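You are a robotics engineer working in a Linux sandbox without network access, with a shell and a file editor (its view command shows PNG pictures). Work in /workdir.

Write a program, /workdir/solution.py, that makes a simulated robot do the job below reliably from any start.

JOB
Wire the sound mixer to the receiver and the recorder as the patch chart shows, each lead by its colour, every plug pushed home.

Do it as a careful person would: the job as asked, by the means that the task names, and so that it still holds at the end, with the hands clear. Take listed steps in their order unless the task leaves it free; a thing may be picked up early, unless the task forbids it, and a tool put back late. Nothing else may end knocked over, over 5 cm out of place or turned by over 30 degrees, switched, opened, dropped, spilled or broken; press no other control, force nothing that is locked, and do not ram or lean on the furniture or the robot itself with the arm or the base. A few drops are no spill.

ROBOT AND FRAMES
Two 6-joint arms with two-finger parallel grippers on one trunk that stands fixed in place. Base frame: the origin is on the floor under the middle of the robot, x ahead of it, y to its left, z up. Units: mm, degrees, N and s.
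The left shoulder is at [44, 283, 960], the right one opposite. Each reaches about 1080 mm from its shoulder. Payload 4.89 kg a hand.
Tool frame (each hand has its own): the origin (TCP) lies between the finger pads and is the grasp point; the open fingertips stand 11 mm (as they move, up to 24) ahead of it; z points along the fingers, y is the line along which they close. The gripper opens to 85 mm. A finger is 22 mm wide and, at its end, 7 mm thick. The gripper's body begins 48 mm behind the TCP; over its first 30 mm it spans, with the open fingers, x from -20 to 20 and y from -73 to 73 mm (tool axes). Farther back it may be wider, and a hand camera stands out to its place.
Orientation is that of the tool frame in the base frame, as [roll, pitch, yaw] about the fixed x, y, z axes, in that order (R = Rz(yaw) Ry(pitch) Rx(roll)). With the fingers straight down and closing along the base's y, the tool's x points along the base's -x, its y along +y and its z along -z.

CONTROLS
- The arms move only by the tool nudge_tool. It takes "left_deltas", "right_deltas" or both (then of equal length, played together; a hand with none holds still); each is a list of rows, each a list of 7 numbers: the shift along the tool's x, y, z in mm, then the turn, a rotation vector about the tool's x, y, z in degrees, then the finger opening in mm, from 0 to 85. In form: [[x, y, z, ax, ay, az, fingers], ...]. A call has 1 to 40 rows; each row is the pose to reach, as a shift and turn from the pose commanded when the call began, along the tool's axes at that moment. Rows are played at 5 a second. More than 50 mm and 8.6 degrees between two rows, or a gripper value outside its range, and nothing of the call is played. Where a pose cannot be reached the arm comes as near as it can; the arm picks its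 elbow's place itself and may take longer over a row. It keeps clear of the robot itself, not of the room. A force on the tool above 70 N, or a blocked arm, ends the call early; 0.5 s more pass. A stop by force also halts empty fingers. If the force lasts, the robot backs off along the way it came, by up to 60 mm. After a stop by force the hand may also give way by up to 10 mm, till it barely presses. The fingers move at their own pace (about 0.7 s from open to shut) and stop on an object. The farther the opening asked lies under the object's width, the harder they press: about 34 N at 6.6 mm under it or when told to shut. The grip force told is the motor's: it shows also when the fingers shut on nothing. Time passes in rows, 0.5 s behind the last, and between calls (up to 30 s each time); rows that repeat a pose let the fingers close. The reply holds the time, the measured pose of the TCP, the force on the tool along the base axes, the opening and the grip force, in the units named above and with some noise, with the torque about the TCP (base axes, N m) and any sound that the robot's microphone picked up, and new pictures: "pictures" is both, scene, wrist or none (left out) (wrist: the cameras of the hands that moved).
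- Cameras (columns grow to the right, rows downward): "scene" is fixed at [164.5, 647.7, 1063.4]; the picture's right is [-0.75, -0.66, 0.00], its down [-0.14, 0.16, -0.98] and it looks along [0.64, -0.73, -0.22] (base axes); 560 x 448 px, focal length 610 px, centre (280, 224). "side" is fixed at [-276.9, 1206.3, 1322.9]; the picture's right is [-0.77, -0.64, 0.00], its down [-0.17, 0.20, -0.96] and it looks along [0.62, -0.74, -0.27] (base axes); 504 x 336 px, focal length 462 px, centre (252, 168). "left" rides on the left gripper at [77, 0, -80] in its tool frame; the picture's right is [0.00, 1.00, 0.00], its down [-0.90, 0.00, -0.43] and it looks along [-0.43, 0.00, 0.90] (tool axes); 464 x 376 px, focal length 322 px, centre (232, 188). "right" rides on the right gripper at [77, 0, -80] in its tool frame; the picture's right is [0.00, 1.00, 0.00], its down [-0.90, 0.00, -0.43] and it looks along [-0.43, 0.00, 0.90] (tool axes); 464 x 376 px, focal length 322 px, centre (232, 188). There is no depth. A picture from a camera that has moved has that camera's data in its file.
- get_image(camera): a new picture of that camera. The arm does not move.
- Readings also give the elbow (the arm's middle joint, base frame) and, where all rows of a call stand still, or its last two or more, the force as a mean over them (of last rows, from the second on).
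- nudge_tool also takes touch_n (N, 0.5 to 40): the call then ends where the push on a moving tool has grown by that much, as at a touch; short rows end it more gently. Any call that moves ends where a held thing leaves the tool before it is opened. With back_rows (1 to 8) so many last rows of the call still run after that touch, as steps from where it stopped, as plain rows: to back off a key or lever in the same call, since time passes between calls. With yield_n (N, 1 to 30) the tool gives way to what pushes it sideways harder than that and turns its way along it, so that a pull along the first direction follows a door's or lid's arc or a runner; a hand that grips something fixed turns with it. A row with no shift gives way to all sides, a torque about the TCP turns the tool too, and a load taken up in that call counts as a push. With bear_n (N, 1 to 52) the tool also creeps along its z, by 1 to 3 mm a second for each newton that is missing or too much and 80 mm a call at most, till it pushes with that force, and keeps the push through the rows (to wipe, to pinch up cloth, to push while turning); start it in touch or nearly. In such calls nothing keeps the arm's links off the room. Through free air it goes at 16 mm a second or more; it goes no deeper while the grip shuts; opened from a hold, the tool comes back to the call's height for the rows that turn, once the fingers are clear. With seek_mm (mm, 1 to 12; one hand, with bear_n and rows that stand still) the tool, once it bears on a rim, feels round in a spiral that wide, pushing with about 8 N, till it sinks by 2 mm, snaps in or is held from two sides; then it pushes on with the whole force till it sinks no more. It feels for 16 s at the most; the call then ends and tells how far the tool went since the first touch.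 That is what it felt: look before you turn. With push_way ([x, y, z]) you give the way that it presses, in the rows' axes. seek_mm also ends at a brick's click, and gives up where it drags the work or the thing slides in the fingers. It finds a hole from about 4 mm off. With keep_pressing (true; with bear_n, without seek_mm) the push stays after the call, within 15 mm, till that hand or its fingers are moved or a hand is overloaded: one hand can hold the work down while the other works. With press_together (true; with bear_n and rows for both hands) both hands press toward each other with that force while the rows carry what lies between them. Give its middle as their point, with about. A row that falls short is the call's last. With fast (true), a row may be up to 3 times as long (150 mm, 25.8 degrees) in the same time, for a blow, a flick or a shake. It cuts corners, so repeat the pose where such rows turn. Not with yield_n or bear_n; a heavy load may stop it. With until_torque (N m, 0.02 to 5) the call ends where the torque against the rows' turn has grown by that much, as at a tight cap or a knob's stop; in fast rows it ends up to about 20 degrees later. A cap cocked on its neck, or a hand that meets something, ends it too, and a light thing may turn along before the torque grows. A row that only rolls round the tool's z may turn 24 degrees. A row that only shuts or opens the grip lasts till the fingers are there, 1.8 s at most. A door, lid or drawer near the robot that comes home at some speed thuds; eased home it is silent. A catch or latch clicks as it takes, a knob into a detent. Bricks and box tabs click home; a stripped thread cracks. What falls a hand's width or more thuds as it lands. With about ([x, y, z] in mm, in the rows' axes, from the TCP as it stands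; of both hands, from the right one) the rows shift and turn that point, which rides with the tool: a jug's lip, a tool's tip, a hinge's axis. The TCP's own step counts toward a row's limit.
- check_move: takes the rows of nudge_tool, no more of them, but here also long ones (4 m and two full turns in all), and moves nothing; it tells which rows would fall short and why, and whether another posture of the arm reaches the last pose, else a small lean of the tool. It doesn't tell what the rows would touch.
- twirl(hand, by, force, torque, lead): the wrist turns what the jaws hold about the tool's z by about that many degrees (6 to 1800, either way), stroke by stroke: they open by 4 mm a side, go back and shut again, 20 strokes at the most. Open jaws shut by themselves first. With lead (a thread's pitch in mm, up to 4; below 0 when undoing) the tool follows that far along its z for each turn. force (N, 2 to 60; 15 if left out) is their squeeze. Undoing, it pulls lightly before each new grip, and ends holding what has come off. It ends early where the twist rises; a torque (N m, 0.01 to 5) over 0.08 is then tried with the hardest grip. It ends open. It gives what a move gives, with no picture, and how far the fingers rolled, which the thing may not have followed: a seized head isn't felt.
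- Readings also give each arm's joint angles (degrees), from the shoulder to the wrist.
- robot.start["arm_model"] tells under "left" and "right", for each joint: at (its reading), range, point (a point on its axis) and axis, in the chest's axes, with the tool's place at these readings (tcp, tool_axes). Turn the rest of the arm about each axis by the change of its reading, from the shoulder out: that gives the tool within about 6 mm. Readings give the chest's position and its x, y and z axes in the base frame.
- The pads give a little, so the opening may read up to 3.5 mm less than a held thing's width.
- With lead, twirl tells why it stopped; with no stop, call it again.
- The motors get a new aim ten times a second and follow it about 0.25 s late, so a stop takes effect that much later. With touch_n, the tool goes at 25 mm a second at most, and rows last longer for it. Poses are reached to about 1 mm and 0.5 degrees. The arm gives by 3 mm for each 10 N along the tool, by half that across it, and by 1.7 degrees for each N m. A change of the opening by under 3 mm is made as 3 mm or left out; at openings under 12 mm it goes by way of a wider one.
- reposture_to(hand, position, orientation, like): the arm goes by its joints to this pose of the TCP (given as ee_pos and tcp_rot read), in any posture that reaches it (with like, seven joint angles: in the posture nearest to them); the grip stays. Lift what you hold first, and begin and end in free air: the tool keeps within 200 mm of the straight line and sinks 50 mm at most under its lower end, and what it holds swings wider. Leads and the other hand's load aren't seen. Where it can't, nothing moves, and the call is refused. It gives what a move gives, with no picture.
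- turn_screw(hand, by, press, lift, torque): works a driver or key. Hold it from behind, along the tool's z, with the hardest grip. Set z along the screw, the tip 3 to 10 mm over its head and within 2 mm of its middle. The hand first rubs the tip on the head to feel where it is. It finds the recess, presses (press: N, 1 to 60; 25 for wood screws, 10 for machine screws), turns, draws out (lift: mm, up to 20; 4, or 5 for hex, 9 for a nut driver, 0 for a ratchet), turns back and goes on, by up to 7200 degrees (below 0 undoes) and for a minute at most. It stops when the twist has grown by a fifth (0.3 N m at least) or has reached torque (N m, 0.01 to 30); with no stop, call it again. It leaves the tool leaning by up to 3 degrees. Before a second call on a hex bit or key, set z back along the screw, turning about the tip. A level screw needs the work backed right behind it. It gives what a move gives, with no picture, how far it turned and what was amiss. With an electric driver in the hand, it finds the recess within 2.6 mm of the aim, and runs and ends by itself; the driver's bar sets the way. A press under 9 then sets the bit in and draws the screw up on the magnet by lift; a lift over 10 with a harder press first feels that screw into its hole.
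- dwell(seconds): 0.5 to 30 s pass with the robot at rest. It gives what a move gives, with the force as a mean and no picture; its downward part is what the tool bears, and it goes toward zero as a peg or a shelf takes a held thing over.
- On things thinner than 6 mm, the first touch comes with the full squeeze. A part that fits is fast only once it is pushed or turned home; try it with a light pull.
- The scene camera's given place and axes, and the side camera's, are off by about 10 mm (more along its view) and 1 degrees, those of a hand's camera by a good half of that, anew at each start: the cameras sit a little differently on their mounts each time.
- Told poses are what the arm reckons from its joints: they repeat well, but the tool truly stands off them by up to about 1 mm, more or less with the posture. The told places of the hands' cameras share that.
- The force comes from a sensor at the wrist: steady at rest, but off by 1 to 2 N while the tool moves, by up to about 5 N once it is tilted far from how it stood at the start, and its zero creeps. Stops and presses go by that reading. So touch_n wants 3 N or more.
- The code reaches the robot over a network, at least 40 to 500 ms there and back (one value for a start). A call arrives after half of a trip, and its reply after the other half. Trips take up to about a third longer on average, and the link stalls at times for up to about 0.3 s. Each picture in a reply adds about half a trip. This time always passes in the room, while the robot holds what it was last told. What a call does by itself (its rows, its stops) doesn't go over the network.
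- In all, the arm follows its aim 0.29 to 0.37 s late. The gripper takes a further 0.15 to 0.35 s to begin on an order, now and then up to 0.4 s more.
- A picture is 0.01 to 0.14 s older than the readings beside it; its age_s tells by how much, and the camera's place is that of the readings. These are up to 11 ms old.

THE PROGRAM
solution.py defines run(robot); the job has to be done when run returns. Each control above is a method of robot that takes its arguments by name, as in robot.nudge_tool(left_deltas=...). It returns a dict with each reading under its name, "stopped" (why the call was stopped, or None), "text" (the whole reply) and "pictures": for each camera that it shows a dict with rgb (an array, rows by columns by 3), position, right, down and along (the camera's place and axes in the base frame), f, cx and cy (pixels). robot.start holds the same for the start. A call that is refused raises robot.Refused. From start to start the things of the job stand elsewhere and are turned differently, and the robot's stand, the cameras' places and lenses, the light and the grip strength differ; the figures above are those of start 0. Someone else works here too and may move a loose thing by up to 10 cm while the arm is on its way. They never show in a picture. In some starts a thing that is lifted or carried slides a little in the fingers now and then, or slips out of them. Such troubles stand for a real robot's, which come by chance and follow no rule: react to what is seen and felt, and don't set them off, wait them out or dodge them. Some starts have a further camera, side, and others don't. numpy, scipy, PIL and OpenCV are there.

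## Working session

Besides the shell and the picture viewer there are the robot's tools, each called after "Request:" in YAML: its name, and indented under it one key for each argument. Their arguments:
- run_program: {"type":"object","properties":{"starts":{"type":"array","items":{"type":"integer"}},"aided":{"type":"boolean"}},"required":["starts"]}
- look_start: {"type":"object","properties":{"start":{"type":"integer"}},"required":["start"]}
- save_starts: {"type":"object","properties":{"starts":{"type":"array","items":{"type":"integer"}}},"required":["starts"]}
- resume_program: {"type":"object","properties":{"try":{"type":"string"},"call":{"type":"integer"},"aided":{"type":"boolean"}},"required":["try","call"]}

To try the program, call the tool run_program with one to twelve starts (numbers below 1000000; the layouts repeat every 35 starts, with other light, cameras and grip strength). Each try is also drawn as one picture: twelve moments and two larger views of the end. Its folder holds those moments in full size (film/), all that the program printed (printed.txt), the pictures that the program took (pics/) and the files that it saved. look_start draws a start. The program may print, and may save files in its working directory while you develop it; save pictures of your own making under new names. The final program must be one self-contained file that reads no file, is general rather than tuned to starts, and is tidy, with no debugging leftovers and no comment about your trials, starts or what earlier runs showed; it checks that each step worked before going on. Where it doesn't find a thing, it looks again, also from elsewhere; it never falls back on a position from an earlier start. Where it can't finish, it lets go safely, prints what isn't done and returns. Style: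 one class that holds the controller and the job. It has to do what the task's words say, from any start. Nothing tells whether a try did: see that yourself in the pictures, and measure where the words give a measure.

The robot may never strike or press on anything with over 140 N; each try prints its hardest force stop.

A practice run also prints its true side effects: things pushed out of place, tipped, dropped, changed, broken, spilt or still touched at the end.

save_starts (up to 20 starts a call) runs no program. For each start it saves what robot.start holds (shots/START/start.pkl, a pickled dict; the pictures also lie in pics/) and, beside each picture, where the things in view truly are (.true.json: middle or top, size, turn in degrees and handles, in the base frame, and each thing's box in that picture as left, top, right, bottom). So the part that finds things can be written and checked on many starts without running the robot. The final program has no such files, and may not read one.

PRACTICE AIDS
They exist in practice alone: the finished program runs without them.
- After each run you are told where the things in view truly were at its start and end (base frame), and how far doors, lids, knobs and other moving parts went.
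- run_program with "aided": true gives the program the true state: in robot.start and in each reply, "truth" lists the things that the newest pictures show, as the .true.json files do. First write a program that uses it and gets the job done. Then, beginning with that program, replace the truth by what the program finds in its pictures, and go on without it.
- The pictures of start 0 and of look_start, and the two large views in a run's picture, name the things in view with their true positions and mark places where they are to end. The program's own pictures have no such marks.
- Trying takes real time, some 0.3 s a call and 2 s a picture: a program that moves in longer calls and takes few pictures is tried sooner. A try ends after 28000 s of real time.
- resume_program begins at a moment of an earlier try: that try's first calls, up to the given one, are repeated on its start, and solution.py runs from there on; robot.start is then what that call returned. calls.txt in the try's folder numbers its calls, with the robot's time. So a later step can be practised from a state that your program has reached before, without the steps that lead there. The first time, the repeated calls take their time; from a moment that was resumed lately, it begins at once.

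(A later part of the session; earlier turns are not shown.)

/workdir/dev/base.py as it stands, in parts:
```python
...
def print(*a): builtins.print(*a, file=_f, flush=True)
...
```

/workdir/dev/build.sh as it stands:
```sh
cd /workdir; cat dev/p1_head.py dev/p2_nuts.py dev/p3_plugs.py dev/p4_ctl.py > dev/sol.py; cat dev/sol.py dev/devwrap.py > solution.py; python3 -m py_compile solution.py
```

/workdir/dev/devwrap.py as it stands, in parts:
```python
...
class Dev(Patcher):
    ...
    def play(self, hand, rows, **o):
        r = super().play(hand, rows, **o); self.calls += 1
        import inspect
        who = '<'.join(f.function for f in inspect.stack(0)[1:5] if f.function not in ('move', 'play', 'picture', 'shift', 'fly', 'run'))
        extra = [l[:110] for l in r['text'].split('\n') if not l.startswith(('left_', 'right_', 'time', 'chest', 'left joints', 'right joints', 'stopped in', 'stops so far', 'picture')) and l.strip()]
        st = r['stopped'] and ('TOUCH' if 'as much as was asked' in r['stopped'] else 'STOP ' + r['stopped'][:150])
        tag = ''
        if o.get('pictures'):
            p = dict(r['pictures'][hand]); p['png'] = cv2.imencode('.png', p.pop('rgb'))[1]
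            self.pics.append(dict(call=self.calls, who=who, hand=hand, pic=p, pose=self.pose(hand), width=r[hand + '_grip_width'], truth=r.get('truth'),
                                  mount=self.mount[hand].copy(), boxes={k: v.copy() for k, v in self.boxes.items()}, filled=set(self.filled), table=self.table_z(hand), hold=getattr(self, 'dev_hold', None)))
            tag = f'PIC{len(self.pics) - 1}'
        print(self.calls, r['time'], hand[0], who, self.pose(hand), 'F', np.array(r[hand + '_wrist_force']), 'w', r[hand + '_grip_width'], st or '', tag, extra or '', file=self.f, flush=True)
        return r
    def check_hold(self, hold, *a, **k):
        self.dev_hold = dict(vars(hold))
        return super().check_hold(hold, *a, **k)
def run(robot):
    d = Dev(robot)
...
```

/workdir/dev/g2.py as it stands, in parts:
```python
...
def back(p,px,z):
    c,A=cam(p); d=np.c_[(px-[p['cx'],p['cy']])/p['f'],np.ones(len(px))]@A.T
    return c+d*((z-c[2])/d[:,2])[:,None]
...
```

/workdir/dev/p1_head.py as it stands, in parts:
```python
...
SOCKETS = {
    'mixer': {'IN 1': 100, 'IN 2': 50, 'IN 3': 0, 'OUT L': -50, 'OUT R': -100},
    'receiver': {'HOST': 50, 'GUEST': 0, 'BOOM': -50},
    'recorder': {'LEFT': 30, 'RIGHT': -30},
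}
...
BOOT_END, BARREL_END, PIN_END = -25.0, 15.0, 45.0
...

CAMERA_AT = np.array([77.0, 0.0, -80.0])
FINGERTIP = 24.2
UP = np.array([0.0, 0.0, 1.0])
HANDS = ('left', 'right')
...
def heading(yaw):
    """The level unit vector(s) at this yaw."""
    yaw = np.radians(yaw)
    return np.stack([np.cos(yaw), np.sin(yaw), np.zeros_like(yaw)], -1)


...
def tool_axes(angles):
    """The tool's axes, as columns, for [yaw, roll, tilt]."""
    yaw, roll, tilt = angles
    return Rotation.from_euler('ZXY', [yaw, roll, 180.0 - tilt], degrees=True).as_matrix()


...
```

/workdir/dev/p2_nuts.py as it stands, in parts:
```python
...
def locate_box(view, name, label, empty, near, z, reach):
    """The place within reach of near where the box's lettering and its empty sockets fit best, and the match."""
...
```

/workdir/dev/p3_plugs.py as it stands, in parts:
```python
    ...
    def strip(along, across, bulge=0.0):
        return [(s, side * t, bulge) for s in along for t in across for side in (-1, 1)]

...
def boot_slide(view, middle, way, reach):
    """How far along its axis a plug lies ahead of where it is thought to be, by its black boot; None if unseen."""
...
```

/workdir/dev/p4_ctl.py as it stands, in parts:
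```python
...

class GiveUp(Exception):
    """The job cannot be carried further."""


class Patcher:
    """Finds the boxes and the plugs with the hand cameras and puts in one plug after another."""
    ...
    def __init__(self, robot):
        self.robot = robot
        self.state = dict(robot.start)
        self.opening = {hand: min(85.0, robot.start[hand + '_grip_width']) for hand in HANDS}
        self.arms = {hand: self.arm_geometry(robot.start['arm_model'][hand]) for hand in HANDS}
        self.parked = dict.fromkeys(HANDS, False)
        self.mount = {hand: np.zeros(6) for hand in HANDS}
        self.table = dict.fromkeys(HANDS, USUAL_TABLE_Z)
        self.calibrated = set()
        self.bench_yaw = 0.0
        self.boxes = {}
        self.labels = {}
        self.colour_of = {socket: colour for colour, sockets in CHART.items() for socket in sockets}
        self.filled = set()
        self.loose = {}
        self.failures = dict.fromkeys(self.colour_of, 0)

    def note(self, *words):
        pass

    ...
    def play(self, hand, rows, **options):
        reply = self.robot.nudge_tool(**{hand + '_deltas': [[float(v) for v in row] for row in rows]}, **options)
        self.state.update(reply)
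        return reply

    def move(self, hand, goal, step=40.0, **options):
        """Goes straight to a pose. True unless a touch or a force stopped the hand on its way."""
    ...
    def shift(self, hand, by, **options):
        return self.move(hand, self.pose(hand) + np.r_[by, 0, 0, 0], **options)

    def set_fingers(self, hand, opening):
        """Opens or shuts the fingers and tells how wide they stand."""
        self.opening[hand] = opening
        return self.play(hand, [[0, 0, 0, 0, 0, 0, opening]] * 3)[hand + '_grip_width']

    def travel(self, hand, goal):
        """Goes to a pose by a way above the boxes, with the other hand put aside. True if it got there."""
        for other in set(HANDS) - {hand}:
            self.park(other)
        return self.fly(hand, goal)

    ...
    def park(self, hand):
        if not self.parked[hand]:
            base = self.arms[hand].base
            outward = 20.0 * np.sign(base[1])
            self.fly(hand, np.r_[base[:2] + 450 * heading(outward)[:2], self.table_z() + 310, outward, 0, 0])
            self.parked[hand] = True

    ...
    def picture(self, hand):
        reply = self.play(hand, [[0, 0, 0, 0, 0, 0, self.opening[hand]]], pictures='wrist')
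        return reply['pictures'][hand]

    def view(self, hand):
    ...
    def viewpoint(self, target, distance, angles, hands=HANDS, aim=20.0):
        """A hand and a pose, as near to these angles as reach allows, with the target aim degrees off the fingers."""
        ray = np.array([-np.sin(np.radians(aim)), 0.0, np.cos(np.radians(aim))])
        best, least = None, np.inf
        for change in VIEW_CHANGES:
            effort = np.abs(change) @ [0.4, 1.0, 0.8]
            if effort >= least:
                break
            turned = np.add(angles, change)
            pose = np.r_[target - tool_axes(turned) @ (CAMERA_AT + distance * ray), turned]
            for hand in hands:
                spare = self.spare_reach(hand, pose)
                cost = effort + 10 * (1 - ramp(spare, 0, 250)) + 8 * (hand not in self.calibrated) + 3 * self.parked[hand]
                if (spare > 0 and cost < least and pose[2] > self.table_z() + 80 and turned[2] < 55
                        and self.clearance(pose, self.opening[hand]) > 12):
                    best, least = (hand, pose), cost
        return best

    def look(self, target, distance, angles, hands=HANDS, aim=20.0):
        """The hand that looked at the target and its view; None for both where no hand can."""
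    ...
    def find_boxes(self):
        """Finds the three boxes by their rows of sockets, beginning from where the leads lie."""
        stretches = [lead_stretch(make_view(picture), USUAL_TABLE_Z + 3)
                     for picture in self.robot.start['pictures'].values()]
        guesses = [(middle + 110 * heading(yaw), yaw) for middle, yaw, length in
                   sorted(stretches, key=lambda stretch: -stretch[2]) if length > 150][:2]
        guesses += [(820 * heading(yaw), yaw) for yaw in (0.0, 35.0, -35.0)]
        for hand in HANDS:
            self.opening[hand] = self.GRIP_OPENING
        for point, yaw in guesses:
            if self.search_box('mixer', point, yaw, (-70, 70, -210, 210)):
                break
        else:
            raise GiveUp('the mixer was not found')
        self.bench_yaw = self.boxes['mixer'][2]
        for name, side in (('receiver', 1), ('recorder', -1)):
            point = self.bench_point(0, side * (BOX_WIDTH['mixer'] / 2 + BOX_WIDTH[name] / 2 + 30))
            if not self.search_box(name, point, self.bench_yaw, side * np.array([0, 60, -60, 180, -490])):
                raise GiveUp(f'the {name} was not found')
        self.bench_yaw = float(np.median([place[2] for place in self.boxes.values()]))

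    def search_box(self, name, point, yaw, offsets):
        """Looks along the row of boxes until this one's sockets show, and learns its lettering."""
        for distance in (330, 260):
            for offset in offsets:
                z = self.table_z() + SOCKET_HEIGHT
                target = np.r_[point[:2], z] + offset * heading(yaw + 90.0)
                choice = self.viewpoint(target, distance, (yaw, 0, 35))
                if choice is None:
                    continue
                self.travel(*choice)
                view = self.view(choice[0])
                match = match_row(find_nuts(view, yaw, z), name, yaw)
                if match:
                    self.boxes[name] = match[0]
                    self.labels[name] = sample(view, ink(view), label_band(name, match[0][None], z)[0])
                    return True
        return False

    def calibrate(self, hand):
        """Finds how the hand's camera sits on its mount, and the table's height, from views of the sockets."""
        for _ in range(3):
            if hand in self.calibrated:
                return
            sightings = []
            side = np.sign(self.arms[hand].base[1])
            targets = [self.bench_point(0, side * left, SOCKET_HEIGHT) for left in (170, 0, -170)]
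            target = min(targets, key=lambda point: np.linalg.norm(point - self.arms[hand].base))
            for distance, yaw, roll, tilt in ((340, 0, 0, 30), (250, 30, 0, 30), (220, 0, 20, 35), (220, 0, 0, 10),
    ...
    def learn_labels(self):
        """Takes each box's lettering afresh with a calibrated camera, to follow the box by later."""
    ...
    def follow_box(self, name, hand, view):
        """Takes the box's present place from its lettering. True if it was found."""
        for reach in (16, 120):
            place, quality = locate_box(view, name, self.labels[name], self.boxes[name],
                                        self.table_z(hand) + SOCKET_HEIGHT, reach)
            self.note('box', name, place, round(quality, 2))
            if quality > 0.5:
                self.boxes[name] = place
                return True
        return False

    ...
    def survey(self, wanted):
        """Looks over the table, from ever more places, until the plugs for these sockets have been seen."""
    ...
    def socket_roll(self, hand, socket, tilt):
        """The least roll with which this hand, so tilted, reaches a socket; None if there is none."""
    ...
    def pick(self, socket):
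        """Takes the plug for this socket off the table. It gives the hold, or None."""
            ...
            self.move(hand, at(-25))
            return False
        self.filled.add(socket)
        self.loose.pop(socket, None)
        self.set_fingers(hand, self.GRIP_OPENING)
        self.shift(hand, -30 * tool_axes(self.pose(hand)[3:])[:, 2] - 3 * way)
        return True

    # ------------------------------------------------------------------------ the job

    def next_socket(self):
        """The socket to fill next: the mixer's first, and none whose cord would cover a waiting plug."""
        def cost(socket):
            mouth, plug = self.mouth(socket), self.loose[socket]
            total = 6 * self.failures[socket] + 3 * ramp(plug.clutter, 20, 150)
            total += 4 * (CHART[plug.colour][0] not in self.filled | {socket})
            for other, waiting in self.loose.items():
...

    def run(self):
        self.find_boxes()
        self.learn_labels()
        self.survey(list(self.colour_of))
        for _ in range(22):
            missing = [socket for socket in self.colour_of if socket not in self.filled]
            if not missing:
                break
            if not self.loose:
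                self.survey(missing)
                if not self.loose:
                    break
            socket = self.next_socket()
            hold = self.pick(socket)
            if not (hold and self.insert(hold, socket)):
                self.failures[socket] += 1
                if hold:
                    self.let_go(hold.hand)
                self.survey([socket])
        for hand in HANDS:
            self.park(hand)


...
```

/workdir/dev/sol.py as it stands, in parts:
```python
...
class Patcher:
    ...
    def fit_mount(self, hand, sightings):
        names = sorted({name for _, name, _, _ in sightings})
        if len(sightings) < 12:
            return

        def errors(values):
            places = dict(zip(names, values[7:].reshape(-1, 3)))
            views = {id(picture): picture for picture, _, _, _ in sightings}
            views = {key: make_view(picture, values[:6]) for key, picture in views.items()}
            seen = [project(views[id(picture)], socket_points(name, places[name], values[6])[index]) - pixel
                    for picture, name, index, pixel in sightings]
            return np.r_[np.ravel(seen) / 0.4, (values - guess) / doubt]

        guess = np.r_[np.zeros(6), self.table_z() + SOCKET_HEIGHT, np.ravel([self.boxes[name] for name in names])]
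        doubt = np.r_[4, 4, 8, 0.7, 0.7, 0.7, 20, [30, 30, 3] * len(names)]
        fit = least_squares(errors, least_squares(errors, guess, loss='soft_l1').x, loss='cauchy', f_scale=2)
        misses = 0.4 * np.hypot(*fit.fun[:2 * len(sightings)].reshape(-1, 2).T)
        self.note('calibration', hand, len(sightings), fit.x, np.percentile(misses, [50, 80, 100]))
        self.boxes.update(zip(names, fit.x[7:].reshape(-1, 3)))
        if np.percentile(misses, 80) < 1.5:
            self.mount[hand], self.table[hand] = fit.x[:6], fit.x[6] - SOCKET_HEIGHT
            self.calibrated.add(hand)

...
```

```bash
cd /workdir && python3 - <<'EOF'
p=open('dev/p4_ctl.py').read()
p=p.replace('''class GiveUp(Exception):
    """The job cannot be carried further."""


''','').replace('raise GiveUp(','raise LookupError(')
p=p.replace('''        self.mount = {hand: np.zeros(6) for hand in HANDS}
''','''        self.camera_at = {hand: (robot.start['pictures'][hand]['position'] - self.pose(hand)[:3])
                          @ tool_axes(self.pose(hand)[3:]) for hand in HANDS}
        self.mount = {hand: np.zeros(6) for hand in HANDS}
''')
p=p.replace('''        reply = self.play(hand, [[0, 0, 0, 0, 0, 0, self.opening[hand]]], pictures='wrist')
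        return reply['pictures'][hand]
''','''        """A picture of the hand's camera, placed by the tool's reading so that sight and motion agree."""
        picture = self.play(hand, [[0, 0, 0, 0, 0, 0, self.opening[hand]]], pictures='wrist')['pictures'][hand]
        pose = self.pose(hand)
        return {**picture, 'position': pose[:3] + tool_axes(pose[3:]) @ self.camera_at[hand]}
''')
p=p.replace("(CAMERA_AT + distance * ray)","(self.camera_at[hands[0]] + distance * ray)")
p=p.replace('''        for reach in (16, 120):
            place, quality = locate_box(view, name, self.labels[name], self.boxes[name],
''','''        empty = [left for label, left in SOCKETS[name].items() if (name, label) not in self.filled]
        for reach in (16, 120):
            place, quality = locate_box(view, name, self.labels[name], empty, self.boxes[name],
''')
a=p.index("        self.opening[hand] = self.GRIP_OPENING\n        self.travel(hand, down - np.r_[75")
b=p.index("    # ------------------------------------------------------------------------ the job")
p=p[:a]+'''        self.opening[hand] = self.GRIP_OPENING
        self.travel(hand, down - np.r_[75 * fingers, 0, 0, 0])
        if self.move(hand, down - np.r_[9 * fingers, 0, 0, 0], touch_n=5):
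            self.move(hand, down + np.r_[3 * fingers, 0, 0, 0], step=1.5, touch_n=3.5)
        landed = self.pose(hand)
        rise = landed[2] - pose[2]
        self.note('landed', rise)
        self.move(hand, pose + np.r_[max(rise + 0.5 - 4.0 * abs(np.sin(np.radians(grip.roll))), -1) * UP, 0, 0, 0], step=10)
        hold = self.close_on(hand, place)
        if hold is None:
            self.release(hand)
            return None
        self.shift(hand, -25 * fingers - 12 * way)
        self.shift(hand, -30 * fingers - 15 * way + 20 * UP)
        if self.check_hold(hold, self.view(hand)):
            return hold
        self.put_back(hold)
        return None

    def close_on(self, hand, place):
        """Shuts the fingers on a plug at this place. It gives the hold if the plug sits well in them."""
        self.set_fingers(hand, 0.0)
        view, pose = self.view(hand), self.pose(hand)
        middle = (place[:3] - pose[:3]) @ tool_axes(pose[3:]) * [1, 0, 1]
        hold = SimpleNamespace(hand=hand, middle=middle, tilt=pose[5], taken_at=pose)
        slide = boot_slide(view, *self.held_axis(hold), 9)
        self.note('closed', slide, hold)
        if slide is None or not self.holding(hand):
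            return None
        hold.middle = middle + slide * heading(pose[3]) @ tool_axes(pose[3:])
        return hold

    def held_axis(self, hold):
        """The held plug's middle and the way it points."""
        pose = self.pose(hold.hand)
        axes = tool_axes(pose[3:])
        return pose[:3] + axes @ hold.middle, axes @ tool_axes((0, 0, hold.tilt))[0]

    def holding(self, hand):
        return 12.0 < self.state[hand + '_grip_width'] < 15.5

    def check_hold(self, hold, view):
        """True if the plug still sits in the fingers as it did when they shut."""
        slide = boot_slide(view, *self.held_axis(hold), 6)
        self.note('hold', slide)
        return self.holding(hold.hand) and slide is not None and abs(slide) < 1.5

    def put_back(self, hold):
        """Lays what the hand holds down where it was taken."""
        hand = hold.hand
        if self.state[hand + '_grip_width'] > 2:
            self.move(hand, hold.taken_at + np.r_[60 * UP, 0, 0, 0])
            self.move(hand, hold.taken_at + np.r_[20 * UP, 0, 0, 0], touch_n=8)
            self.move(hand, hold.taken_at + np.r_[1 * UP, 0, 0, 0], step=3, touch_n=6)
        self.release(hand)

    def release(self, hand):
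        """Opens the fingers and draws them back."""
        self.set_fingers(hand, self.GRIP_OPENING)
        pose = self.pose(hand)
        self.shift(hand, -35 * tool_axes(pose[3:])[:, 2] - 3 * heading(pose[3]))

    # ------------------------------------------------------------------------ plugging in

    def holding_pose(self, hold, point, yaw, roll, extra_tilt=0.0):
        """The pose that brings the held plug's middle to a point, level and pointing at this yaw."""
        angles = (yaw, roll, hold.tilt + extra_tilt)
        return np.r_[point - tool_axes(angles) @ hold.middle, angles]

    def insert(self, hold, socket):
        """Carries the held plug to its socket and pushes it in. False if it is still in the hand, or lost."""
        hand, name = hold.hand, socket[0]
        mouth = self.mouth(socket, hand)
        roll = self.socket_roll(hand, socket, hold.tilt) or 0
        stand_off = mouth[:3] - 85 * heading(mouth[3]) + 85 * UP
        self.move(hand, self.holding_pose(hold, stand_off, mouth[3], roll / 2, max(0.0, 40 - hold.tilt)))
        view = self.view(hand)
        if not (self.check_hold(hold, view) and self.follow_box(name, hand, view)):
            return False
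        mouth = self.mouth(socket, hand)
        way = heading(mouth[3])

        def at(depth, lift=0.0):
            return self.holding_pose(hold, mouth[:3] + (depth - PIN_END) * way + lift * UP, mouth[3], roll)

        self.move(hand, at(-25, 25))
        self.move(hand, at(-14), touch_n=8)
        self.move(hand, at(-7))
        self.note('aim', self.pose(hand) - at(-7))
        if self.check_hold(hold, self.view(hand)):
            free_force = self.state[hand + '_wrist_force'] @ way
            entered = self.move(hand, at(9), step=2, touch_n=8) or (self.pose(hand) - at(0))[:3] @ way > 5
            self.note('entered', entered, (self.pose(hand) - at(0))[:3] @ way)
            snapped = self.push_home(hand, at(0), entered)
            if not snapped:
                self.shift(hand, -6 * way, step=1.5)
                self.note('pull', self.state[hand + '_wrist_force'] @ way - free_force)
            if snapped or self.state[hand + '_wrist_force'] @ way - free_force > 2.5:
                self.filled.add(socket)
                self.loose.pop(socket, None)
                self.release(hand)
                return True
        self.move(hand, at(-30), step=10)
        self.move(hand, at(-40, 40))
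        return False

    def push_home(self, hand, at_mouth, entered):
        """Pushes the held plug straight on, feeling for the hole where it sticks. True if it snapped home."""
        way = heading(at_mouth[3])
        if entered:
            self.shift(hand, (65 - (self.pose(hand) - at_mouth)[:3] @ way) * way, step=2, touch_n=27)
            self.note('pushed', 'snap' in self.state['text'], (self.pose(hand) - at_mouth)[:3] @ way)
            if 'snap' in self.state['text']:
                return True
        push_way = (way @ tool_axes(self.pose(hand)[3:])).tolist()
        reply = self.play(hand, [[0, 0, 0, 0, 0, 0, 0]] * 5, bear_n=32, seek_mm=5, push_way=push_way)
        self.note('seek', (self.pose(hand) - at_mouth)[:3] @ way, reply['text'][-500:])
        self.shift(hand, -7 * way)
        return 'snap' in reply['text']

    def inspect(self, name):
        """{socket: how far its plug stands out of it, None if no plug is seen there} for a box's filled sockets."""
        gaps = dict.fromkeys(socket for socket in self.filled if socket[0] == name)
        for distance, roll, tilt in ((250, 0, 28), (230, 15, 22), (230, -15, 22), (280, 0, 40)):
            unseen = [socket for socket, gap in gaps.items() if gap is None]
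            if not unseen:
                break
            middle = np.mean([self.mouth(socket)[:3] for socket in unseen], axis=0)
            hand, view = self.look(middle, distance, (self.boxes[name][2], roll, tilt), aim=18)
            if view is None or not self.follow_box(name, hand, view):
                continue
            for socket in unseen:
                mouth = self.mouth(socket, hand)
                slide = boot_slide(view, mouth[:3] - (BARREL_END + 12) * heading(mouth[3]), heading(mouth[3]), 18)
                gaps[socket] = None if slide is None else 12 - slide
        self.note('gaps', gaps)
        return gaps

    def reseat(self, socket, gap):
        """Grips a plug that stands out of its socket by this much and pushes it home."""
        choices = [(hand, roll, tilt) for tilt in (0, 10, 20, 30, 40) for hand in HANDS
                   for roll in [self.socket_roll(hand, socket, tilt)] if roll is not None]
        hand, roll, tilt = min(choices, key=lambda choice: abs(choice[1]) + choice[2])
        self.calibrate(hand)
        mouth = self.mouth(socket, hand)
        place = mouth - np.r_[(BARREL_END + gap) * heading(mouth[3]), 0]
        angles = (mouth[3], roll, tilt)
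        fingers = tool_axes(angles)[:, 2]
        pose = np.r_[place[:3] - 2 * heading(mouth[3]) - 18 * fingers, angles]
        self.travel(hand, pose - np.r_[45 * fingers, 0, 0, 0])
        if self.move(hand, pose, step=5, touch_n=6) and self.close_on(hand, place):
            self.push_home(hand, pose - np.r_[(30 - gap) * heading(mouth[3]), 0, 0, 0], True)
        self.release(hand)

'''+p[b:]
a=p.index("    def run(self):")
p=p[:a]+'''    def wire(self):
        """Fills the empty sockets, as far as it can."""
        for _ in range(30):
            missing = [socket for socket in self.colour_of if socket not in self.filled and self.failures[socket] < 4]
            self.loose = {socket: plug for socket, plug in self.loose.items() if socket in missing}
            if missing and not self.loose:
                self.survey(missing)
            if not (missing and self.loose):
                return
            socket = self.next_socket()
            hold = self.pick(socket)
            if not (hold and self.insert(hold, socket)):
                self.failures[socket] += 1
                if hold:
                    self.put_back(hold)
                self.survey([socket])

    def verify(self):
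        """Looks at every plug put in and pushes home those that stand out. It gives the sockets found right."""
        right = set()
        for name in self.boxes:
            for socket, gap in self.inspect(name).items():
                if gap is None:
                    self.filled.remove(socket)
                elif gap > 3.5:
                    self.reseat(socket, gap)
                else:
                    right.add(socket)
        return right

    def run(self):
        done = set()
        try:
            self.find_boxes()
            self.learn_labels()
            for _ in range(3):
                self.wire()
                done = self.verify()
                if len(done) == len(self.colour_of):
                    break
        except LookupError as trouble:
            print(f'Stopped: {trouble}.')
        for hand in HANDS:
            self.park(hand)
        for (name, label), colour in self.colour_of.items():
            if (name, label) not in done:
                print(f'Not done: the {colour} plug is not known to be home in {label} of the {name}.')


def run(robot):
    Patcher(robot).run()
'''
open('dev/p4_ctl.py','w').write(p)
p=open('dev/p1_head.py').read()
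p=p.replace("CAMERA_AT = np.array([77.0, 0.0, -80.0])\n","")
open('dev/p1_head.py','w').write(p)
p=open('dev/devwrap.py').read()
p=p.replace("p = dict(r['pictures'][hand]);","p = dict(r['pictures'][hand]); p['position'] = self.pose(hand)[:3] + tool_axes(self.pose(hand)[3:]) @ self.camera_at[hand];")
p=p.replace('''    def check_hold(self, hold, *a, **k):
        self.dev_hold = dict(vars(hold))
        return super().check_hold(hold, *a, **k)
''','''    def held_axis(self, hold):
        self.pics[-1]['hold'] = dict(vars(hold))
        return super().held_axis(hold)
''')
open('dev/devwrap.py','w').write(p)
EOF
sh dev/build.sh
```

```text
(no output)
```

Request:
run_program:
  starts: [1,2,3,4,5,13]

```text
start 1: the program ran to its end; ended at 676 s after 326 calls; force stops 0; side effects: none; picture: runs/008_start1/film.png
truly, at the start (base frame, mm): red jack lead middle [686.0, 424.0, 743.0]; red jack plug middle [536.0, 603.0, 747.0], turned 41.0 degrees; red jack plug middle [835.0, 246.0, 747.0], turned 40.0 degrees; yellow jack lead middle [733.0, 319.0, 743.0]; yellow jack plug middle [565.0, 480.0, 747.0], turned 46.0 degrees; yellow jack plug middle [914.0, 175.0, 747.0], turned 58.0 degrees; green jack lead middle [788.0, 378.0, 743.0]; green jack plug middle [623.0, 542.0, 747.0], turned 45.0 degrees; green jack plug middle [952.0, 213.0, 747.0], turned 45.0 degrees; white jack lead middle [792.0, 239.0, 743.0]; white jack plug middle [615.0, 391.0, 747.0], turned 50.0 degrees; white jack plug middle [969.0, 88.0, 747.0], turned 51.0 degrees; blue jack lead middle [807.0, 305.0, 744.0]; blue jack plug middle [636.0, 463.0, 747.0], turned -41.0 degrees; blue jack plug middle [977.0, 145.0, 747.0], turned 47.0 degrees; microphone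 receiver middle [714.0, 587.0, 780.0], turned -45.0 degrees
truly, at the end (base frame, mm): red jack lead middle [825.0, 306.0, 775.0]; red jack plug middle [780.0, 368.0, 786.0], turned -123.0 degrees; red jack plug middle [806.0, 404.0, 780.0], turned 143.0 degrees; yellow jack lead middle [718.0, 269.0, 756.0]; yellow jack plug middle [575.0, 350.0, 747.0], turned 30.0 degrees; yellow jack plug middle [841.0, 368.0, 780.0], turned -119.0 degrees; green jack lead middle [733.0, 369.0, 764.0]; green jack plug middle [705.0, 506.0, 780.0], turned 135.0 degrees; green jack plug middle [771.0, 439.0, 780.0], turned 138.0 degrees; white jack lead middle [839.0, 204.0, 764.0]; white jack plug middle [876.0, 333.0, 780.0], turned 105.0 degrees; white jack plug middle [975.0, 212.0, 780.0], turned 138.0 degrees; blue jack lead middle [867.0, 229.0, 772.0]; blue jack plug middle [906.0, 292.0, 780.0], turned -47.0 degrees; blue jack plug middle [1028.0, 182.0, 780.0], turned -46.0 degrees; microphone receiver middle [715.0, 587.0, 780.0], turned -45.0 degrees
Stopped: the right camera could not be calibrated.
Not done: the red plug is not known to be home in IN 2 of the mixer.
Not done: the red plug is not known to be home in HOST of the receiver.
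Not done: the yellow plug is not known to be home in IN 3 of the mixer.
Not done: the yellow plug is not known to be home in GUEST of the receiver.
Not done: the green plug is not known to be home in IN 1 of the mixer.
Not done: the green plug is not known to be home in BOOM of the receiver.
Not done: the white plug is not known to be home in OUT L of the mixer.
Not done: the white plug is not known to be home in LEFT of the recorder.
Not done: the blue plug is not known to be home in OUT R of the mixer.
Not done: the blue plug is not known to be home in RIGHT of the recorder.

start 2: the program ran to its end; ended at 675 s after 353 calls; force stops 0; side effects: none; picture: runs/008_start2/film.png
truly, at the start (base frame, mm): red jack lead middle [700.0, 74.0, 744.0]; red jack plug middle [678.0, 306.0, 747.0], turned 6.0 degrees; red jack plug middle [740.0, -155.0, 747.0], turned -72.0 degrees; yellow jack lead middle [629.0, 70.0, 743.0]; yellow jack plug middle [625.0, 303.0, 747.0], turned 2.0 degrees; yellow jack plug middle [634.0, -163.0, 747.0], turned 2.0 degrees; green jack lead middle [763.0, 74.0, 743.0]; green jack plug middle [772.0, 307.0, 747.0], turned -2.0 degrees; green jack plug middle [755.0, -159.0, 747.0], turned 1.0 degrees; white jack lead middle [660.0, -31.0, 743.0]; white jack plug middle [669.0, 202.0, 747.0], turned -2.0 degrees; white jack plug middle [651.0, -264.0, 747.0], turned -2.0 degrees; blue jack lead middle [720.0, -51.0, 743.0]; blue jack plug middle [734.0, 181.0, 747.0], turned -3.0 degrees; blue jack plug middle [706.0, -284.0, 747.0], turned -1.0 degrees; microphone receiver middle [870.0, 260.0, 780.0], turned -90.0 degrees
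truly, at the end (base frame, mm): red jack lead middle [739.0, 134.0, 782.0]; red jack plug middle [806.0, 309.0, 780.0], turned 91.0 degrees; red jack plug middle [806.0, 59.0, 780.0], turned 91.0 degrees; yellow jack lead middle [714.0, 128.0, 778.0]; yellow jack plug middle [806.0, 259.0, 780.0], turned 90.0 degrees; yellow jack plug middle [806.0, 10.0, 780.0], turned 162.0 degrees; green jack lead middle [739.0, 85.0, 773.0]; green jack plug middle [806.0, 209.0, 780.0], turned -87.0 degrees; green jack plug middle [806.0, 110.0, 780.0], turned -89.0 degrees; white jack lead middle [735.0, -72.0, 781.0]; white jack plug middle [806.0, -41.0, 780.0], turned 57.0 degrees; white jack plug middle [806.0, -206.0, 780.0], turned 97.0 degrees; blue jack lead middle [738.0, -111.0, 779.0]; blue jack plug middle [806.0, -90.0, 780.0], turned -108.0 degrees; blue jack plug middle [806.0, -266.0, 780.0], turned 89.0 degrees; battery box middle [680.0, -845.0, 754.0], turned -98.0 degrees

start 3: the program ran to its end; ended at 697 s after 362 calls; force stops 0; side effects: none; picture: runs/008_start3/film.png
truly, at the start (base frame, mm): red jack lead middle [763.0, 45.0, 743.0]; red jack plug middle [768.0, 278.0, 747.0], turned -1.0 degrees; red jack plug middle [758.0, -188.0, 747.0], turned -1.0 degrees; yellow jack lead middle [690.0, 42.0, 743.0]; yellow jack plug middle [682.0, 275.0, 747.0], turned 3.0 degrees; yellow jack plug middle [699.0, -190.0, 747.0], turned 3.0 degrees; green jack lead middle [826.0, 17.0, 743.0]; green jack plug middle [823.0, 250.0, 747.0], turned 1.0 degrees; green jack plug middle [829.0, -216.0, 747.0], turned 1.0 degrees; white jack lead middle [722.0, -118.0, 743.0]; white jack plug middle [722.0, 115.0, 747.0],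 turned 0.0 degrees; white jack plug middle [721.0, -351.0, 747.0], turned 0.0 degrees; blue jack lead middle [776.0, -106.0, 743.0]; blue jack plug middle [783.0, 127.0, 747.0], turned -1.0 degrees; blue jack plug middle [768.0, -339.0, 747.0], turned -1.0 degrees; sound recorder middle [918.0, -276.0, 780.0], turned -91.0 degrees
truly, at the end (base frame, mm): red jack lead middle [794.0, 82.0, 781.0]; red jack plug middle [856.0, 259.0, 780.0], turned -89.0 degrees; red jack plug middle [856.0, 9.0, 780.0], turned -91.0 degrees; yellow jack lead middle [762.0, 78.0, 778.0]; yellow jack plug middle [856.0, 210.0, 780.0], turned 90.0 degrees; yellow jack plug middle [856.0, -40.0, 780.0], turned 92.0 degrees; green jack lead middle [778.0, 40.0, 770.0]; green jack plug middle [856.0, 160.0, 780.0], turned -90.0 degrees; green jack plug middle [856.0, 59.0, 780.0], turned 91.0 degrees; white jack lead middle [761.0, -127.0, 781.0]; white jack plug middle [856.0, -91.0, 780.0], turned 28.0 degrees; white jack plug middle [856.0, -245.0, 780.0], turned -90.0 degrees; blue jack lead middle [797.0, -148.0, 779.0]; blue jack plug middle [856.0, -140.0, 780.0], turned 97.0 degrees; blue jack plug middle [856.0, -304.0, 780.0], turned -93.0 degrees

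start 4: the program ran to its end; ended at 1247 s after 686 calls; force stops 0; side effects: none; picture: runs/008_start4/film.png
truly, at the start (base frame, mm): red jack lead middle [756.0, 184.0, 743.0]; red jack plug middle [824.0, 406.0, 747.0], turned -27.0 degrees; red jack plug middle [708.0, -44.0, 747.0], turned -7.0 degrees; yellow jack lead middle [625.0, 92.0, 743.0]; yellow jack plug middle [620.0, 325.0, 747.0], turned 1.0 degrees; yellow jack plug middle [628.0, -141.0, 747.0], turned 1.0 degrees; green jack lead middle [724.0, 69.0, 747.0]; green jack plug middle [716.0, 301.0, 747.0], turned -2.0 degrees; green jack plug middle [768.0, -158.0, 747.0], turned -159.0 degrees; white jack lead middle [674.0, -84.0, 743.0]; white jack plug middle [686.0, 148.0, 747.0], turned -2.0 degrees; white jack plug middle [663.0, -317.0, 747.0], turned -2.0 degrees; blue jack lead middle [745.0, -108.0, 761.0]; blue jack plug middle [849.0, -63.0, 820.0], turned 113.0 degrees; blue jack plug middle [733.0, -320.0, 747.0], turned -2.0 degrees; microphone receiver middle [870.0, 260.0, 780.0], turned -90.0 degrees
truly, at the end (base frame, mm): red jack lead middle [735.0, 57.0, 760.0]; red jack plug middle [764.0, 235.0, 747.0], turned 165.0 degrees; red jack plug middle [806.0, 61.0, 780.0], turned -105.0 degrees; yellow jack lead middle [693.0, 128.0, 760.0]; yellow jack plug middle [806.0, 259.0, 780.0], turned 79.0 degrees; yellow jack plug middle [801.0, 11.0, 780.0], turned 94.0 degrees; green jack lead middle [730.0, 102.0, 763.0]; green jack plug middle [806.0, 209.0, 780.0], turned 90.0 degrees; green jack plug middle [806.0, 111.0, 780.0], turned 90.0 degrees; white jack lead middle [729.0, -53.0, 771.0]; white jack plug middle [806.0, -39.0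, 780.0], turned -85.0 degrees; white jack plug middle [713.0, -178.0, 747.0], turned -75.0 degrees; blue jack lead middle [729.0, -121.0, 762.0]; blue jack plug middle [806.0, -89.0, 780.0], turned 90.0 degrees; blue jack plug middle [803.0, -255.0, 780.0], turned 93.0 degrees; microphone receiver middle [871.0, 260.0, 780.0], turned -90.0 degrees
Not done: the red plug is not known to be home in HOST of the receiver.
Not done: the yellow plug is not known to be home in IN 3 of the mixer.
Not done: the yellow plug is not known to be home in GUEST of the receiver.
Not done: the green plug is not known to be home in BOOM of the receiver.
Not done: the white plug is not known to be home in LEFT of the recorder.

start 5: the program ran to its end; ended at 878 s after 463 calls; force stops 0; side effects: none; picture: runs/008_start5/film.png
truly, at the start (base frame, mm): red jack lead middle [742.0, 7.0, 743.0]; red jack plug middle [737.0, 240.0, 747.0], turned 3.0 degrees; red jack plug middle [729.0, -225.0, 747.0], turned -4.0 degrees; yellow jack lead middle [687.0, 9.0, 743.0]; yellow jack plug middle [677.0, 242.0, 747.0], turned 3.0 degrees; yellow jack plug middle [697.0, -224.0, 747.0], turned 3.0 degrees; green jack lead middle [829.0, -3.0, 743.0]; green jack plug middle [835.0, 230.0, 747.0], turned -1.0 degrees; green jack plug middle [822.0, -236.0, 747.0], turned -1.0 degrees; white jack lead middle [726.0, -88.0, 743.0]; white jack plug middle [733.0, 145.0, 747.0], turned -2.0 degrees; white jack plug middle [718.0, -321.0, 747.0], turned -1.0 degrees; blue jack lead middle [769.0, -139.0, 743.0]; blue jack plug middle [777.0, 93.0, 747.0], turned -1.0 degrees; blue jack plug middle [761.0, -372.0, 747.0], turned -1.0 degrees
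truly, at the end (base frame, mm): red jack lead middle [766.0, -49.0, 778.0]; red jack plug middle [681.0, -120.0, 747.0], turned 93.0 degrees; red jack plug middle [836.0, -52.0, 780.0], turned 74.0 degrees; yellow jack lead middle [748.0, 42.0, 775.0]; yellow jack plug middle [837.0, 173.0, 780.0], turned -68.0 degrees; yellow jack plug middle [826.0, -101.0, 780.0], turned -113.0 degrees; green jack lead middle [778.0, 11.0, 780.0]; green jack plug middle [851.0, 124.0, 780.0], turned -74.0 degrees; green jack plug middle [850.0, -4.0, 780.0], turned 80.0 degrees; white jack lead middle [774.0, -161.0, 781.0]; white jack plug middle [811.0, -149.0, 780.0], turned 75.0 degrees; white jack plug middle [846.0, -320.0, 780.0], turned 83.0 degrees; blue jack lead middle [757.0, -197.0, 756.0]; blue jack plug middle [799.0, 12.0, 788.0], turned 144.0 degrees; blue jack plug middle [840.0, -379.0, 780.0], turned -97.0 degrees
Not done: the red plug is not known to be home in HOST of the receiver.
Not done: the blue plug is not known to be home in OUT R of the mixer.

start 13: the program ran to its end; ended at 688 s after 366 calls; force stops 0; side effects: none; picture: runs/008_start13/film.png
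truly, at the start (base frame, mm): red jack lead middle [583.0, -426.0, 743.0]; red jack plug middle [751.0, -265.0, 747.0], turned -46.0 degrees; red jack plug middle [414.0, -587.0, 747.0], turned -46.0 degrees; yellow jack lead middle [497.0, -404.0, 743.0]; yellow jack plug middle [666.0, -243.0, 747.0], turned -46.0 degrees; yellow jack plug middle [329.0, -565.0, 747.0], turned -46.0 degrees; green jack lead middle [638.0, -447.0, 743.0]; green jack plug middle [796.0, -276.0, 747.0], turned -41.0 degrees; green jack plug middle [475.0, -615.0, 747.0], turned -44.0 degrees; white jack lead middle [494.0, -475.0, 743.0]; white jack plug middle [655.0, -307.0, 747.0], turned -44.0 degrees; white jack plug middle [332.0, -643.0, 747.0], turned -44.0 degrees; blue jack lead middle [532.0, -527.0, 743.0]; blue jack plug middle [697.0, -363.0, 747.0], turned -43.0 degrees; blue jack plug middle [370.0, -696.0, 747.0], turned -41.0 degrees; sound recorder middle [482.0, -740.0, 780.0], turned -139.0 degrees
truly, at the end (base frame, mm): red jack lead middle [615.0, -407.0, 771.0]; red jack plug middle [778.0, -327.0, 780.0], turned -123.0 degrees; red jack plug middle [641.0, -499.0, 780.0], turned -136.0 degrees; yellow jack lead middle [577.0, -412.0, 766.0]; yellow jack plug middle [750.0, -368.0, 780.0], turned -123.0 degrees; yellow jack plug middle [606.0, -534.0, 780.0], turned -137.0 degrees; green jack lead middle [646.0, -390.0, 771.0]; green jack plug middle [722.0, -409.0, 780.0], turned -123.0 degrees; green jack plug middle [676.0, -463.0, 780.0], turned 44.0 degrees; white jack lead middle [439.0, -526.0, 759.0]; white jack plug middle [568.0, -567.0, 780.0], turned -135.0 degrees; white jack plug middle [464.0, -674.0, 780.0], turned -138.0 degrees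; blue jack lead middle [457.0, -561.0, 761.0]; blue jack plug middle [535.0, -605.0, 780.0], turned 43.0 degrees; blue jack plug middle [420.0, -715.0, 780.0], turned 44.0 degrees; sound mixer middle [652.0, -580.0, 780.0], turned -135.0 degrees
```

```bash
cd /workdir; tail -qn1 runs/008*/log.txt
```

```text
# END filled 8 failures {('receiver', 'HOST'): 2, ('receiver', 'GUEST'): 1, ('mixer', 'IN 1'): 1} real 500
# END filled 10 failures {('mixer', 'OUT L'): 1, ('recorder', 'LEFT'): 1, ('mixer', 'OUT R'): 1} real 502
# END filled 10 failures {('receiver', 'BOOM'): 2} real 524
# END filled 10 failures {('receiver', 'GUEST'): 2} real 523
# END filled 6 failures {('receiver', 'HOST'): 4, ('mixer', 'IN 3'): 1, ('recorder', 'LEFT'): 4, ('mixer', 'OUT R'): 1} real 764
# END filled 8 failures {('receiver', 'HOST'): 4, ('recorder', 'LEFT'): 1, ('mixer', 'OUT R'): 4} real 689
```

```bash
cd /workdir && cat > dev/lg.py <<'EOF'
"""lg.py run [from_call to_call]: compact notes, or the full lines for a range of calls"""
import sys,re
L=open(f'/workdir/runs/{sys.argv[1]}/log.txt').read().split('\n')
def short(l):
    l=re.sub(r'np.float64\(([^)]*)\)',r'\1',l); l=re.sub(r'(\.\d)\d{3,}',r'\1',l); l=re.sub(r'namespace|array|hand=|[\'"]','',l); l=re.sub(r' +',' ',l).replace('[ ','[')
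    l=re.sub(r'\. ',' ',l).replace('.]',']').replace('#','')
    return l
if len(sys.argv)>2:
    a,b=int(sys.argv[2]),int(sys.argv[3]); c=0
    for l in L:
        if l[:1].isdigit(): c=int(l.split()[0])
        if a<=c<=b: print(short(l)[:330])
else:
    c=0; pic=''; out=''
    for l in L:
        if l[:1].isdigit():
            c=int(l.split()[0]); m=re.search(r'PIC(\d+)',l)
            if m: pic=m.group(1)
            if 'STOP' in l: out+=f' <STOP@{c}>'
            if 'thud' in l: out+=f' <thud@{c}>'
            continue
        s=short(l).strip(); w=s.split(' ')[0]
        if w in('aim','label',''): continue
        if w=='spotted':
            out+=f' | see{pic}:'+','.join(f'{m[0][0]}{round(float(m[1]))}/{round(float(m[2]))}/{round(float(m[4]))}({m[5]})' for m in re.findall(r'\((\w+), \[(\S+), (\S+), (\S+), (\S+)\], (\S+)\)',s))
        elif w=='pick':
            m=re.search(r'pick \((.*?)\) \[(.*?)\] \((\w)\w+, roll=(\S+), tilt=(\S+), cost=(\S+),',s)
            out+=f'\n@{c} p{pic} {m[1].split(", ")[1]} [{m[2]}] {m[3]} r{m[4]} t{m[5]} c{m[6]}' if m else '\n'+s
        elif w=='closed': out+=f' closed{pic} '+s.split()[1]
        elif w=='hold': out+=' h'+s.split()[1]
        elif w=='box': out+=f' box{pic}'+s[s.index('['):]
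        elif w in('gaps','calibration','END'): out+=f'\n@{c} p{pic} '+re.sub(r'\(\w+, ([\w ]+)\)',r'\1',s)
        elif w=='seek': out+=' seek '+s.split()[1]
        else: out+=' '+s[:200].replace('True','T').replace('False','F')
    print(out)
EOF
python3 dev/lg.py 008_start5
```

```text
@22 p9 calibration right 35 [10.1 0 -1.2 -0.3 -0.5 -0 780.5 859.3 -40.2 0 852.5 -285.2 2.2] [0.1 0.2 0.6]
@43 p19 calibration left 42 [2.9 -0.1 -1.9 0.7 0.3 0 780 860.3 -39.8 -0.1 860.4 210.2 -0 ] [0.1 0.2 0.3] | see20:b776/81/88(0.84),y678/233/94(0.83),r738/231/92(0.78),g836/220/86(0.71),w731/133/94(0.57),w882/294/348(0.39) | see21:b776/84/88(0.84),r730/-217/262(0.84),w734/135/86(0.71),g823/-227/270(0.67),w852/197/344(0.44),w840/-205/11(0.4),w852/-44/277(0.38),w734/97/274(0.37),w853/-74/85(0.36) | see22:b761/-363/268(0.89),w719/-311/268(0.85),y696/-213/272(0.83),r730/-214/265(0.76),g822/-224/268(0.69),w724/-272/80(0.47),w863/-370/46(0.45),w714/-228/116(0.37),w721/-178/128(0.36) | see23:b776/86/268(0.59)
@53 p23 OUT R [775.7 85.5 747.2 268 ] r r0 t0 c4.5 landed -0.9 closed24 1.6 h0.2 hNone | see27:b777/84/92(0.85) | see28:y696/-214/272(0.88)
@78 p28 IN 3 [696.5 -214.2 747.2 271.5] r r0 t0 c0.0 landed -0.8 closed29 -0.7 h0.0 h0.2 box31[859.2 -40 0 ] 0.93 h0.2 entered T 9.7 pushed T 31.4 | see33:r730/-215/263(0.8)
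@103 p33 IN 2 [730.3 -215.2 747.2 263 ] r r0 t0 c0.0 landed -0.8 closed34 1.2 h-0.1 h0.2 box36[860 -39.5 -0.1] 0.79 h0.2 entered T 8.5 pushed T 32.1 | see38:w708/192/255(0.5),w850/210/36(0.41),w751/218/144(0.39),w812/228/303(0.38),w645/93/346(0.37),w687/255/310(0.36) | see39:w721/231/70(0.57),w856/202/-2(0.45),w744/317/108(0.43),w782/274/140(0.39),w690/280/20(0.38),w848/353/229(0.37),w846/267/321(0.36),w815/268/18(0.36) | see40:w721/232/70(0.74),w784/306/73(0.59),w748/337/274(0.41),w691/281/24(0.4),w708/288/204(0.39),w845/264/52(0.36)
@135 p40 OUT L [720.8 231.7 746.7 69.5] l r0 t10 c5.0 landed -0.7 closed41 0.8 h0.2 h0.2 box43[861.1 -39.4 -0.1] 0.88 h0.0 entered T 9.1 pushed F 21.3 <STOP@155> seek 35.1 right_joint angles: [-37.3, -7.1, 0.0, 110.4, 103.3, 89.9, -17.5] right_elbow: [23.0, -383.0, 1382.1] left joints allow a turn about the tools z of: [200.0, -150.0] the left tool went since the first touch: [13.8, 0.1, 0.1] chest position: [0.0, 0.1, 959.9] chest axes: [[1.0, 0.0, 0.0], [-0.0, 1.0, -0.0], [-0.0, 0.0, 1.0]] heard: snap stopped in row 5 (left hand): it sank and bears again, or is held from two sides; the commanded pose is now the measured one | see45: | see46: | see47: | see48:r813/-9/130(0.53) | see49:g823/-226/265(0.66)
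@173 p49 IN 1 [823 -226.5 747.2 265 ] r r20 t0 c35.0 landed -0.2 closed50 0.0 h0.0 h0.0 box52[860.3 -39.8 -0 ] 0.71 h0.2 entered T 9.0 pushed T 30.8 | see54:g820/220/96(0.85)
@199 p54 BOOM [820 220 746.7 95.5] l r-14 t0 c14.0 landed -0.2 closed55 -0.7 h-0.7 h0.2 box57[860.5 210.3 -0 ] 0.92 h-0.1 entered T 8.7 pushed T 31.5 | see59:w677/-408/276(0.5),w737/-407/256(0.46),w724/-353/219(0.36) | see60:w738/-434/292(0.43),w738/-468/65(0.35) | see61:w863/296/46(0.46),w884/298/348(0.42),w870/198/321(0.41) | see62:w830/-200/296(0.85) | see63:y659/243/68(0.89)
@238 p63 GUEST [658.8 243.1 746.7 68.5] l r0 t0 c0.0 landed -0.8 closed64 0.4 h0.0 h-0.1 box66[860.9 209.9 0.3] 0.92 h-0.5 entered T 9.4 pushed T 31.8 | see68:b738/-358/263(0.92)
@264 p68 RIGHT [738.2 -358.3 747.2 263 ] r r0 t0 c0.0 landed -0.9 closed69 0.4 h0.0 h-0.1 box71[852.6 -285.2 2.1] 0.91 h-0.3 entered T 9.5 pushed T 35.2 | see73:w827/-198/294(0.88),w832/-326/227(0.38),w778/-264/116(0.36)
@289 p73 LEFT [827.1 -198.1 747.2 293.5] r r14 t0 c14.0 landed -0.3 closed74 -1.0 h0.2 h0.4 box76[856 -286.2 2.8] 0.89 h0.0 entered T 8.7 pushed T 36.8 | see78:b768/68/64(0.73)
@314 p78 OUT R [767.7 67.8 747.2 63.5] r r0 t0 c3.8 landed -0.6 closed79 None | see80:b760/63/58(0.72) | see81:r772/14/154(0.65) | see82:r773/14/159(0.61)
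@334 p82 HOST [773.3 13.6 747.2 159 ] r r0 t0 c102.9 landed 7.0 closed83 None | see84:r756/16/164(0.69) | see85:r757/16/162(0.67)
@352 p85 HOST [756.7 15.5 747.2 161.5] r r0 t0 c102.3 landed 1.0 closed86 None | see87:r770/42/138(0.47) | see88:b787/49/44(0.62) | see89:b788/50/42(0.7)
@373 p89 OUT R [788.3 49.7 747.2 42.5] r r0 t0 c5.5 landed -0.6 closed90 3.4 h-0.1 h2.0 | see93:b803/7/54(0.54) | see94:b799/10/60(0.47)
@397 p94 OUT R [798.7 10.2 747.2 60 ] r r0 t20 c21.9 landed 33.0 closed95 2.0 <STOP@405> h-5.4 | see97:b808/10/64(0.49) | see98: | see99: | see100: | see101:r691/-119/182(0.71) box102[844.5 -53.6 -2.9] 0.15 box102[830.4 -101.7 -14.6] 0.78
@429 p102 gaps {OUT L: 2.5, IN 3: 0.1, IN 1: 1.3, IN 2: 4.7} closed103 -0.4 pushed F 30.1 <STOP@436> seek 31.0 right_grasp_force: 42.5 right_joint angles: [16.4, 63.0, 0.0, 42.7, 102.2, 89.0, 31.0] right_elbow: [421.1, -306.1, 1152.9] right joints allow a turn about the tools z of: [140.0, -200.0] the right tool went since the first touch: [1.1, -0.3, 0.7] chest position: [0.1, 0.0, 959.9] chest axes: [[1.0, 0.0, 0.0], [0.0, 1.0, 0.0], [-0.0, 0.0, 1.0]] stopped in row 5 (right hand): it sank and bears again, or is held from two sides; the commanded pose is now the measured one box104[851.7 195.9 0.9] 0.12 box104[842.7 174.7 16.4] 0.97
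@443 p104 gaps {BOOM: -0.4, GUEST: -0.4} box105[853.2 -288.2 -4.7] 0.42 box105[847.6 -349.9 -6.4] 0.97
@446 p105 gaps {RIGHT: -0.6, LEFT: -0.4} box106[830.2 -101.9 -14.7] 0.95
@448 p106 gaps {OUT L: 1.7, IN 3: -0.2, IN 1: 1.3, IN 2: 1.7} box107[842.2 174.4 16.5] 0.97
@451 p107 gaps {BOOM: -0.2, GUEST: -0.4} box108[847.8 -349.8 -6.7] 0.96
@454 p108 gaps {RIGHT: -0.6, LEFT: 0.1} box109[830.3 -101.7 -14.6] 0.94
@456 p109 gaps {OUT L: 2.0, IN 3: -0.4, IN 1: 0.3, IN 2: 1.7} box110[842.2 174.5 16.6] 0.98
@459 p110 gaps {BOOM: -0.2, GUEST: -0.2} box111[847.6 -350.1 -6.5] 0.97
@462 p111 gaps {RIGHT: -0.8, LEFT: -0.2}
@463 p111 END filled 8 failures {HOST: 4, LEFT: 1, OUT R: 4} real 689
```

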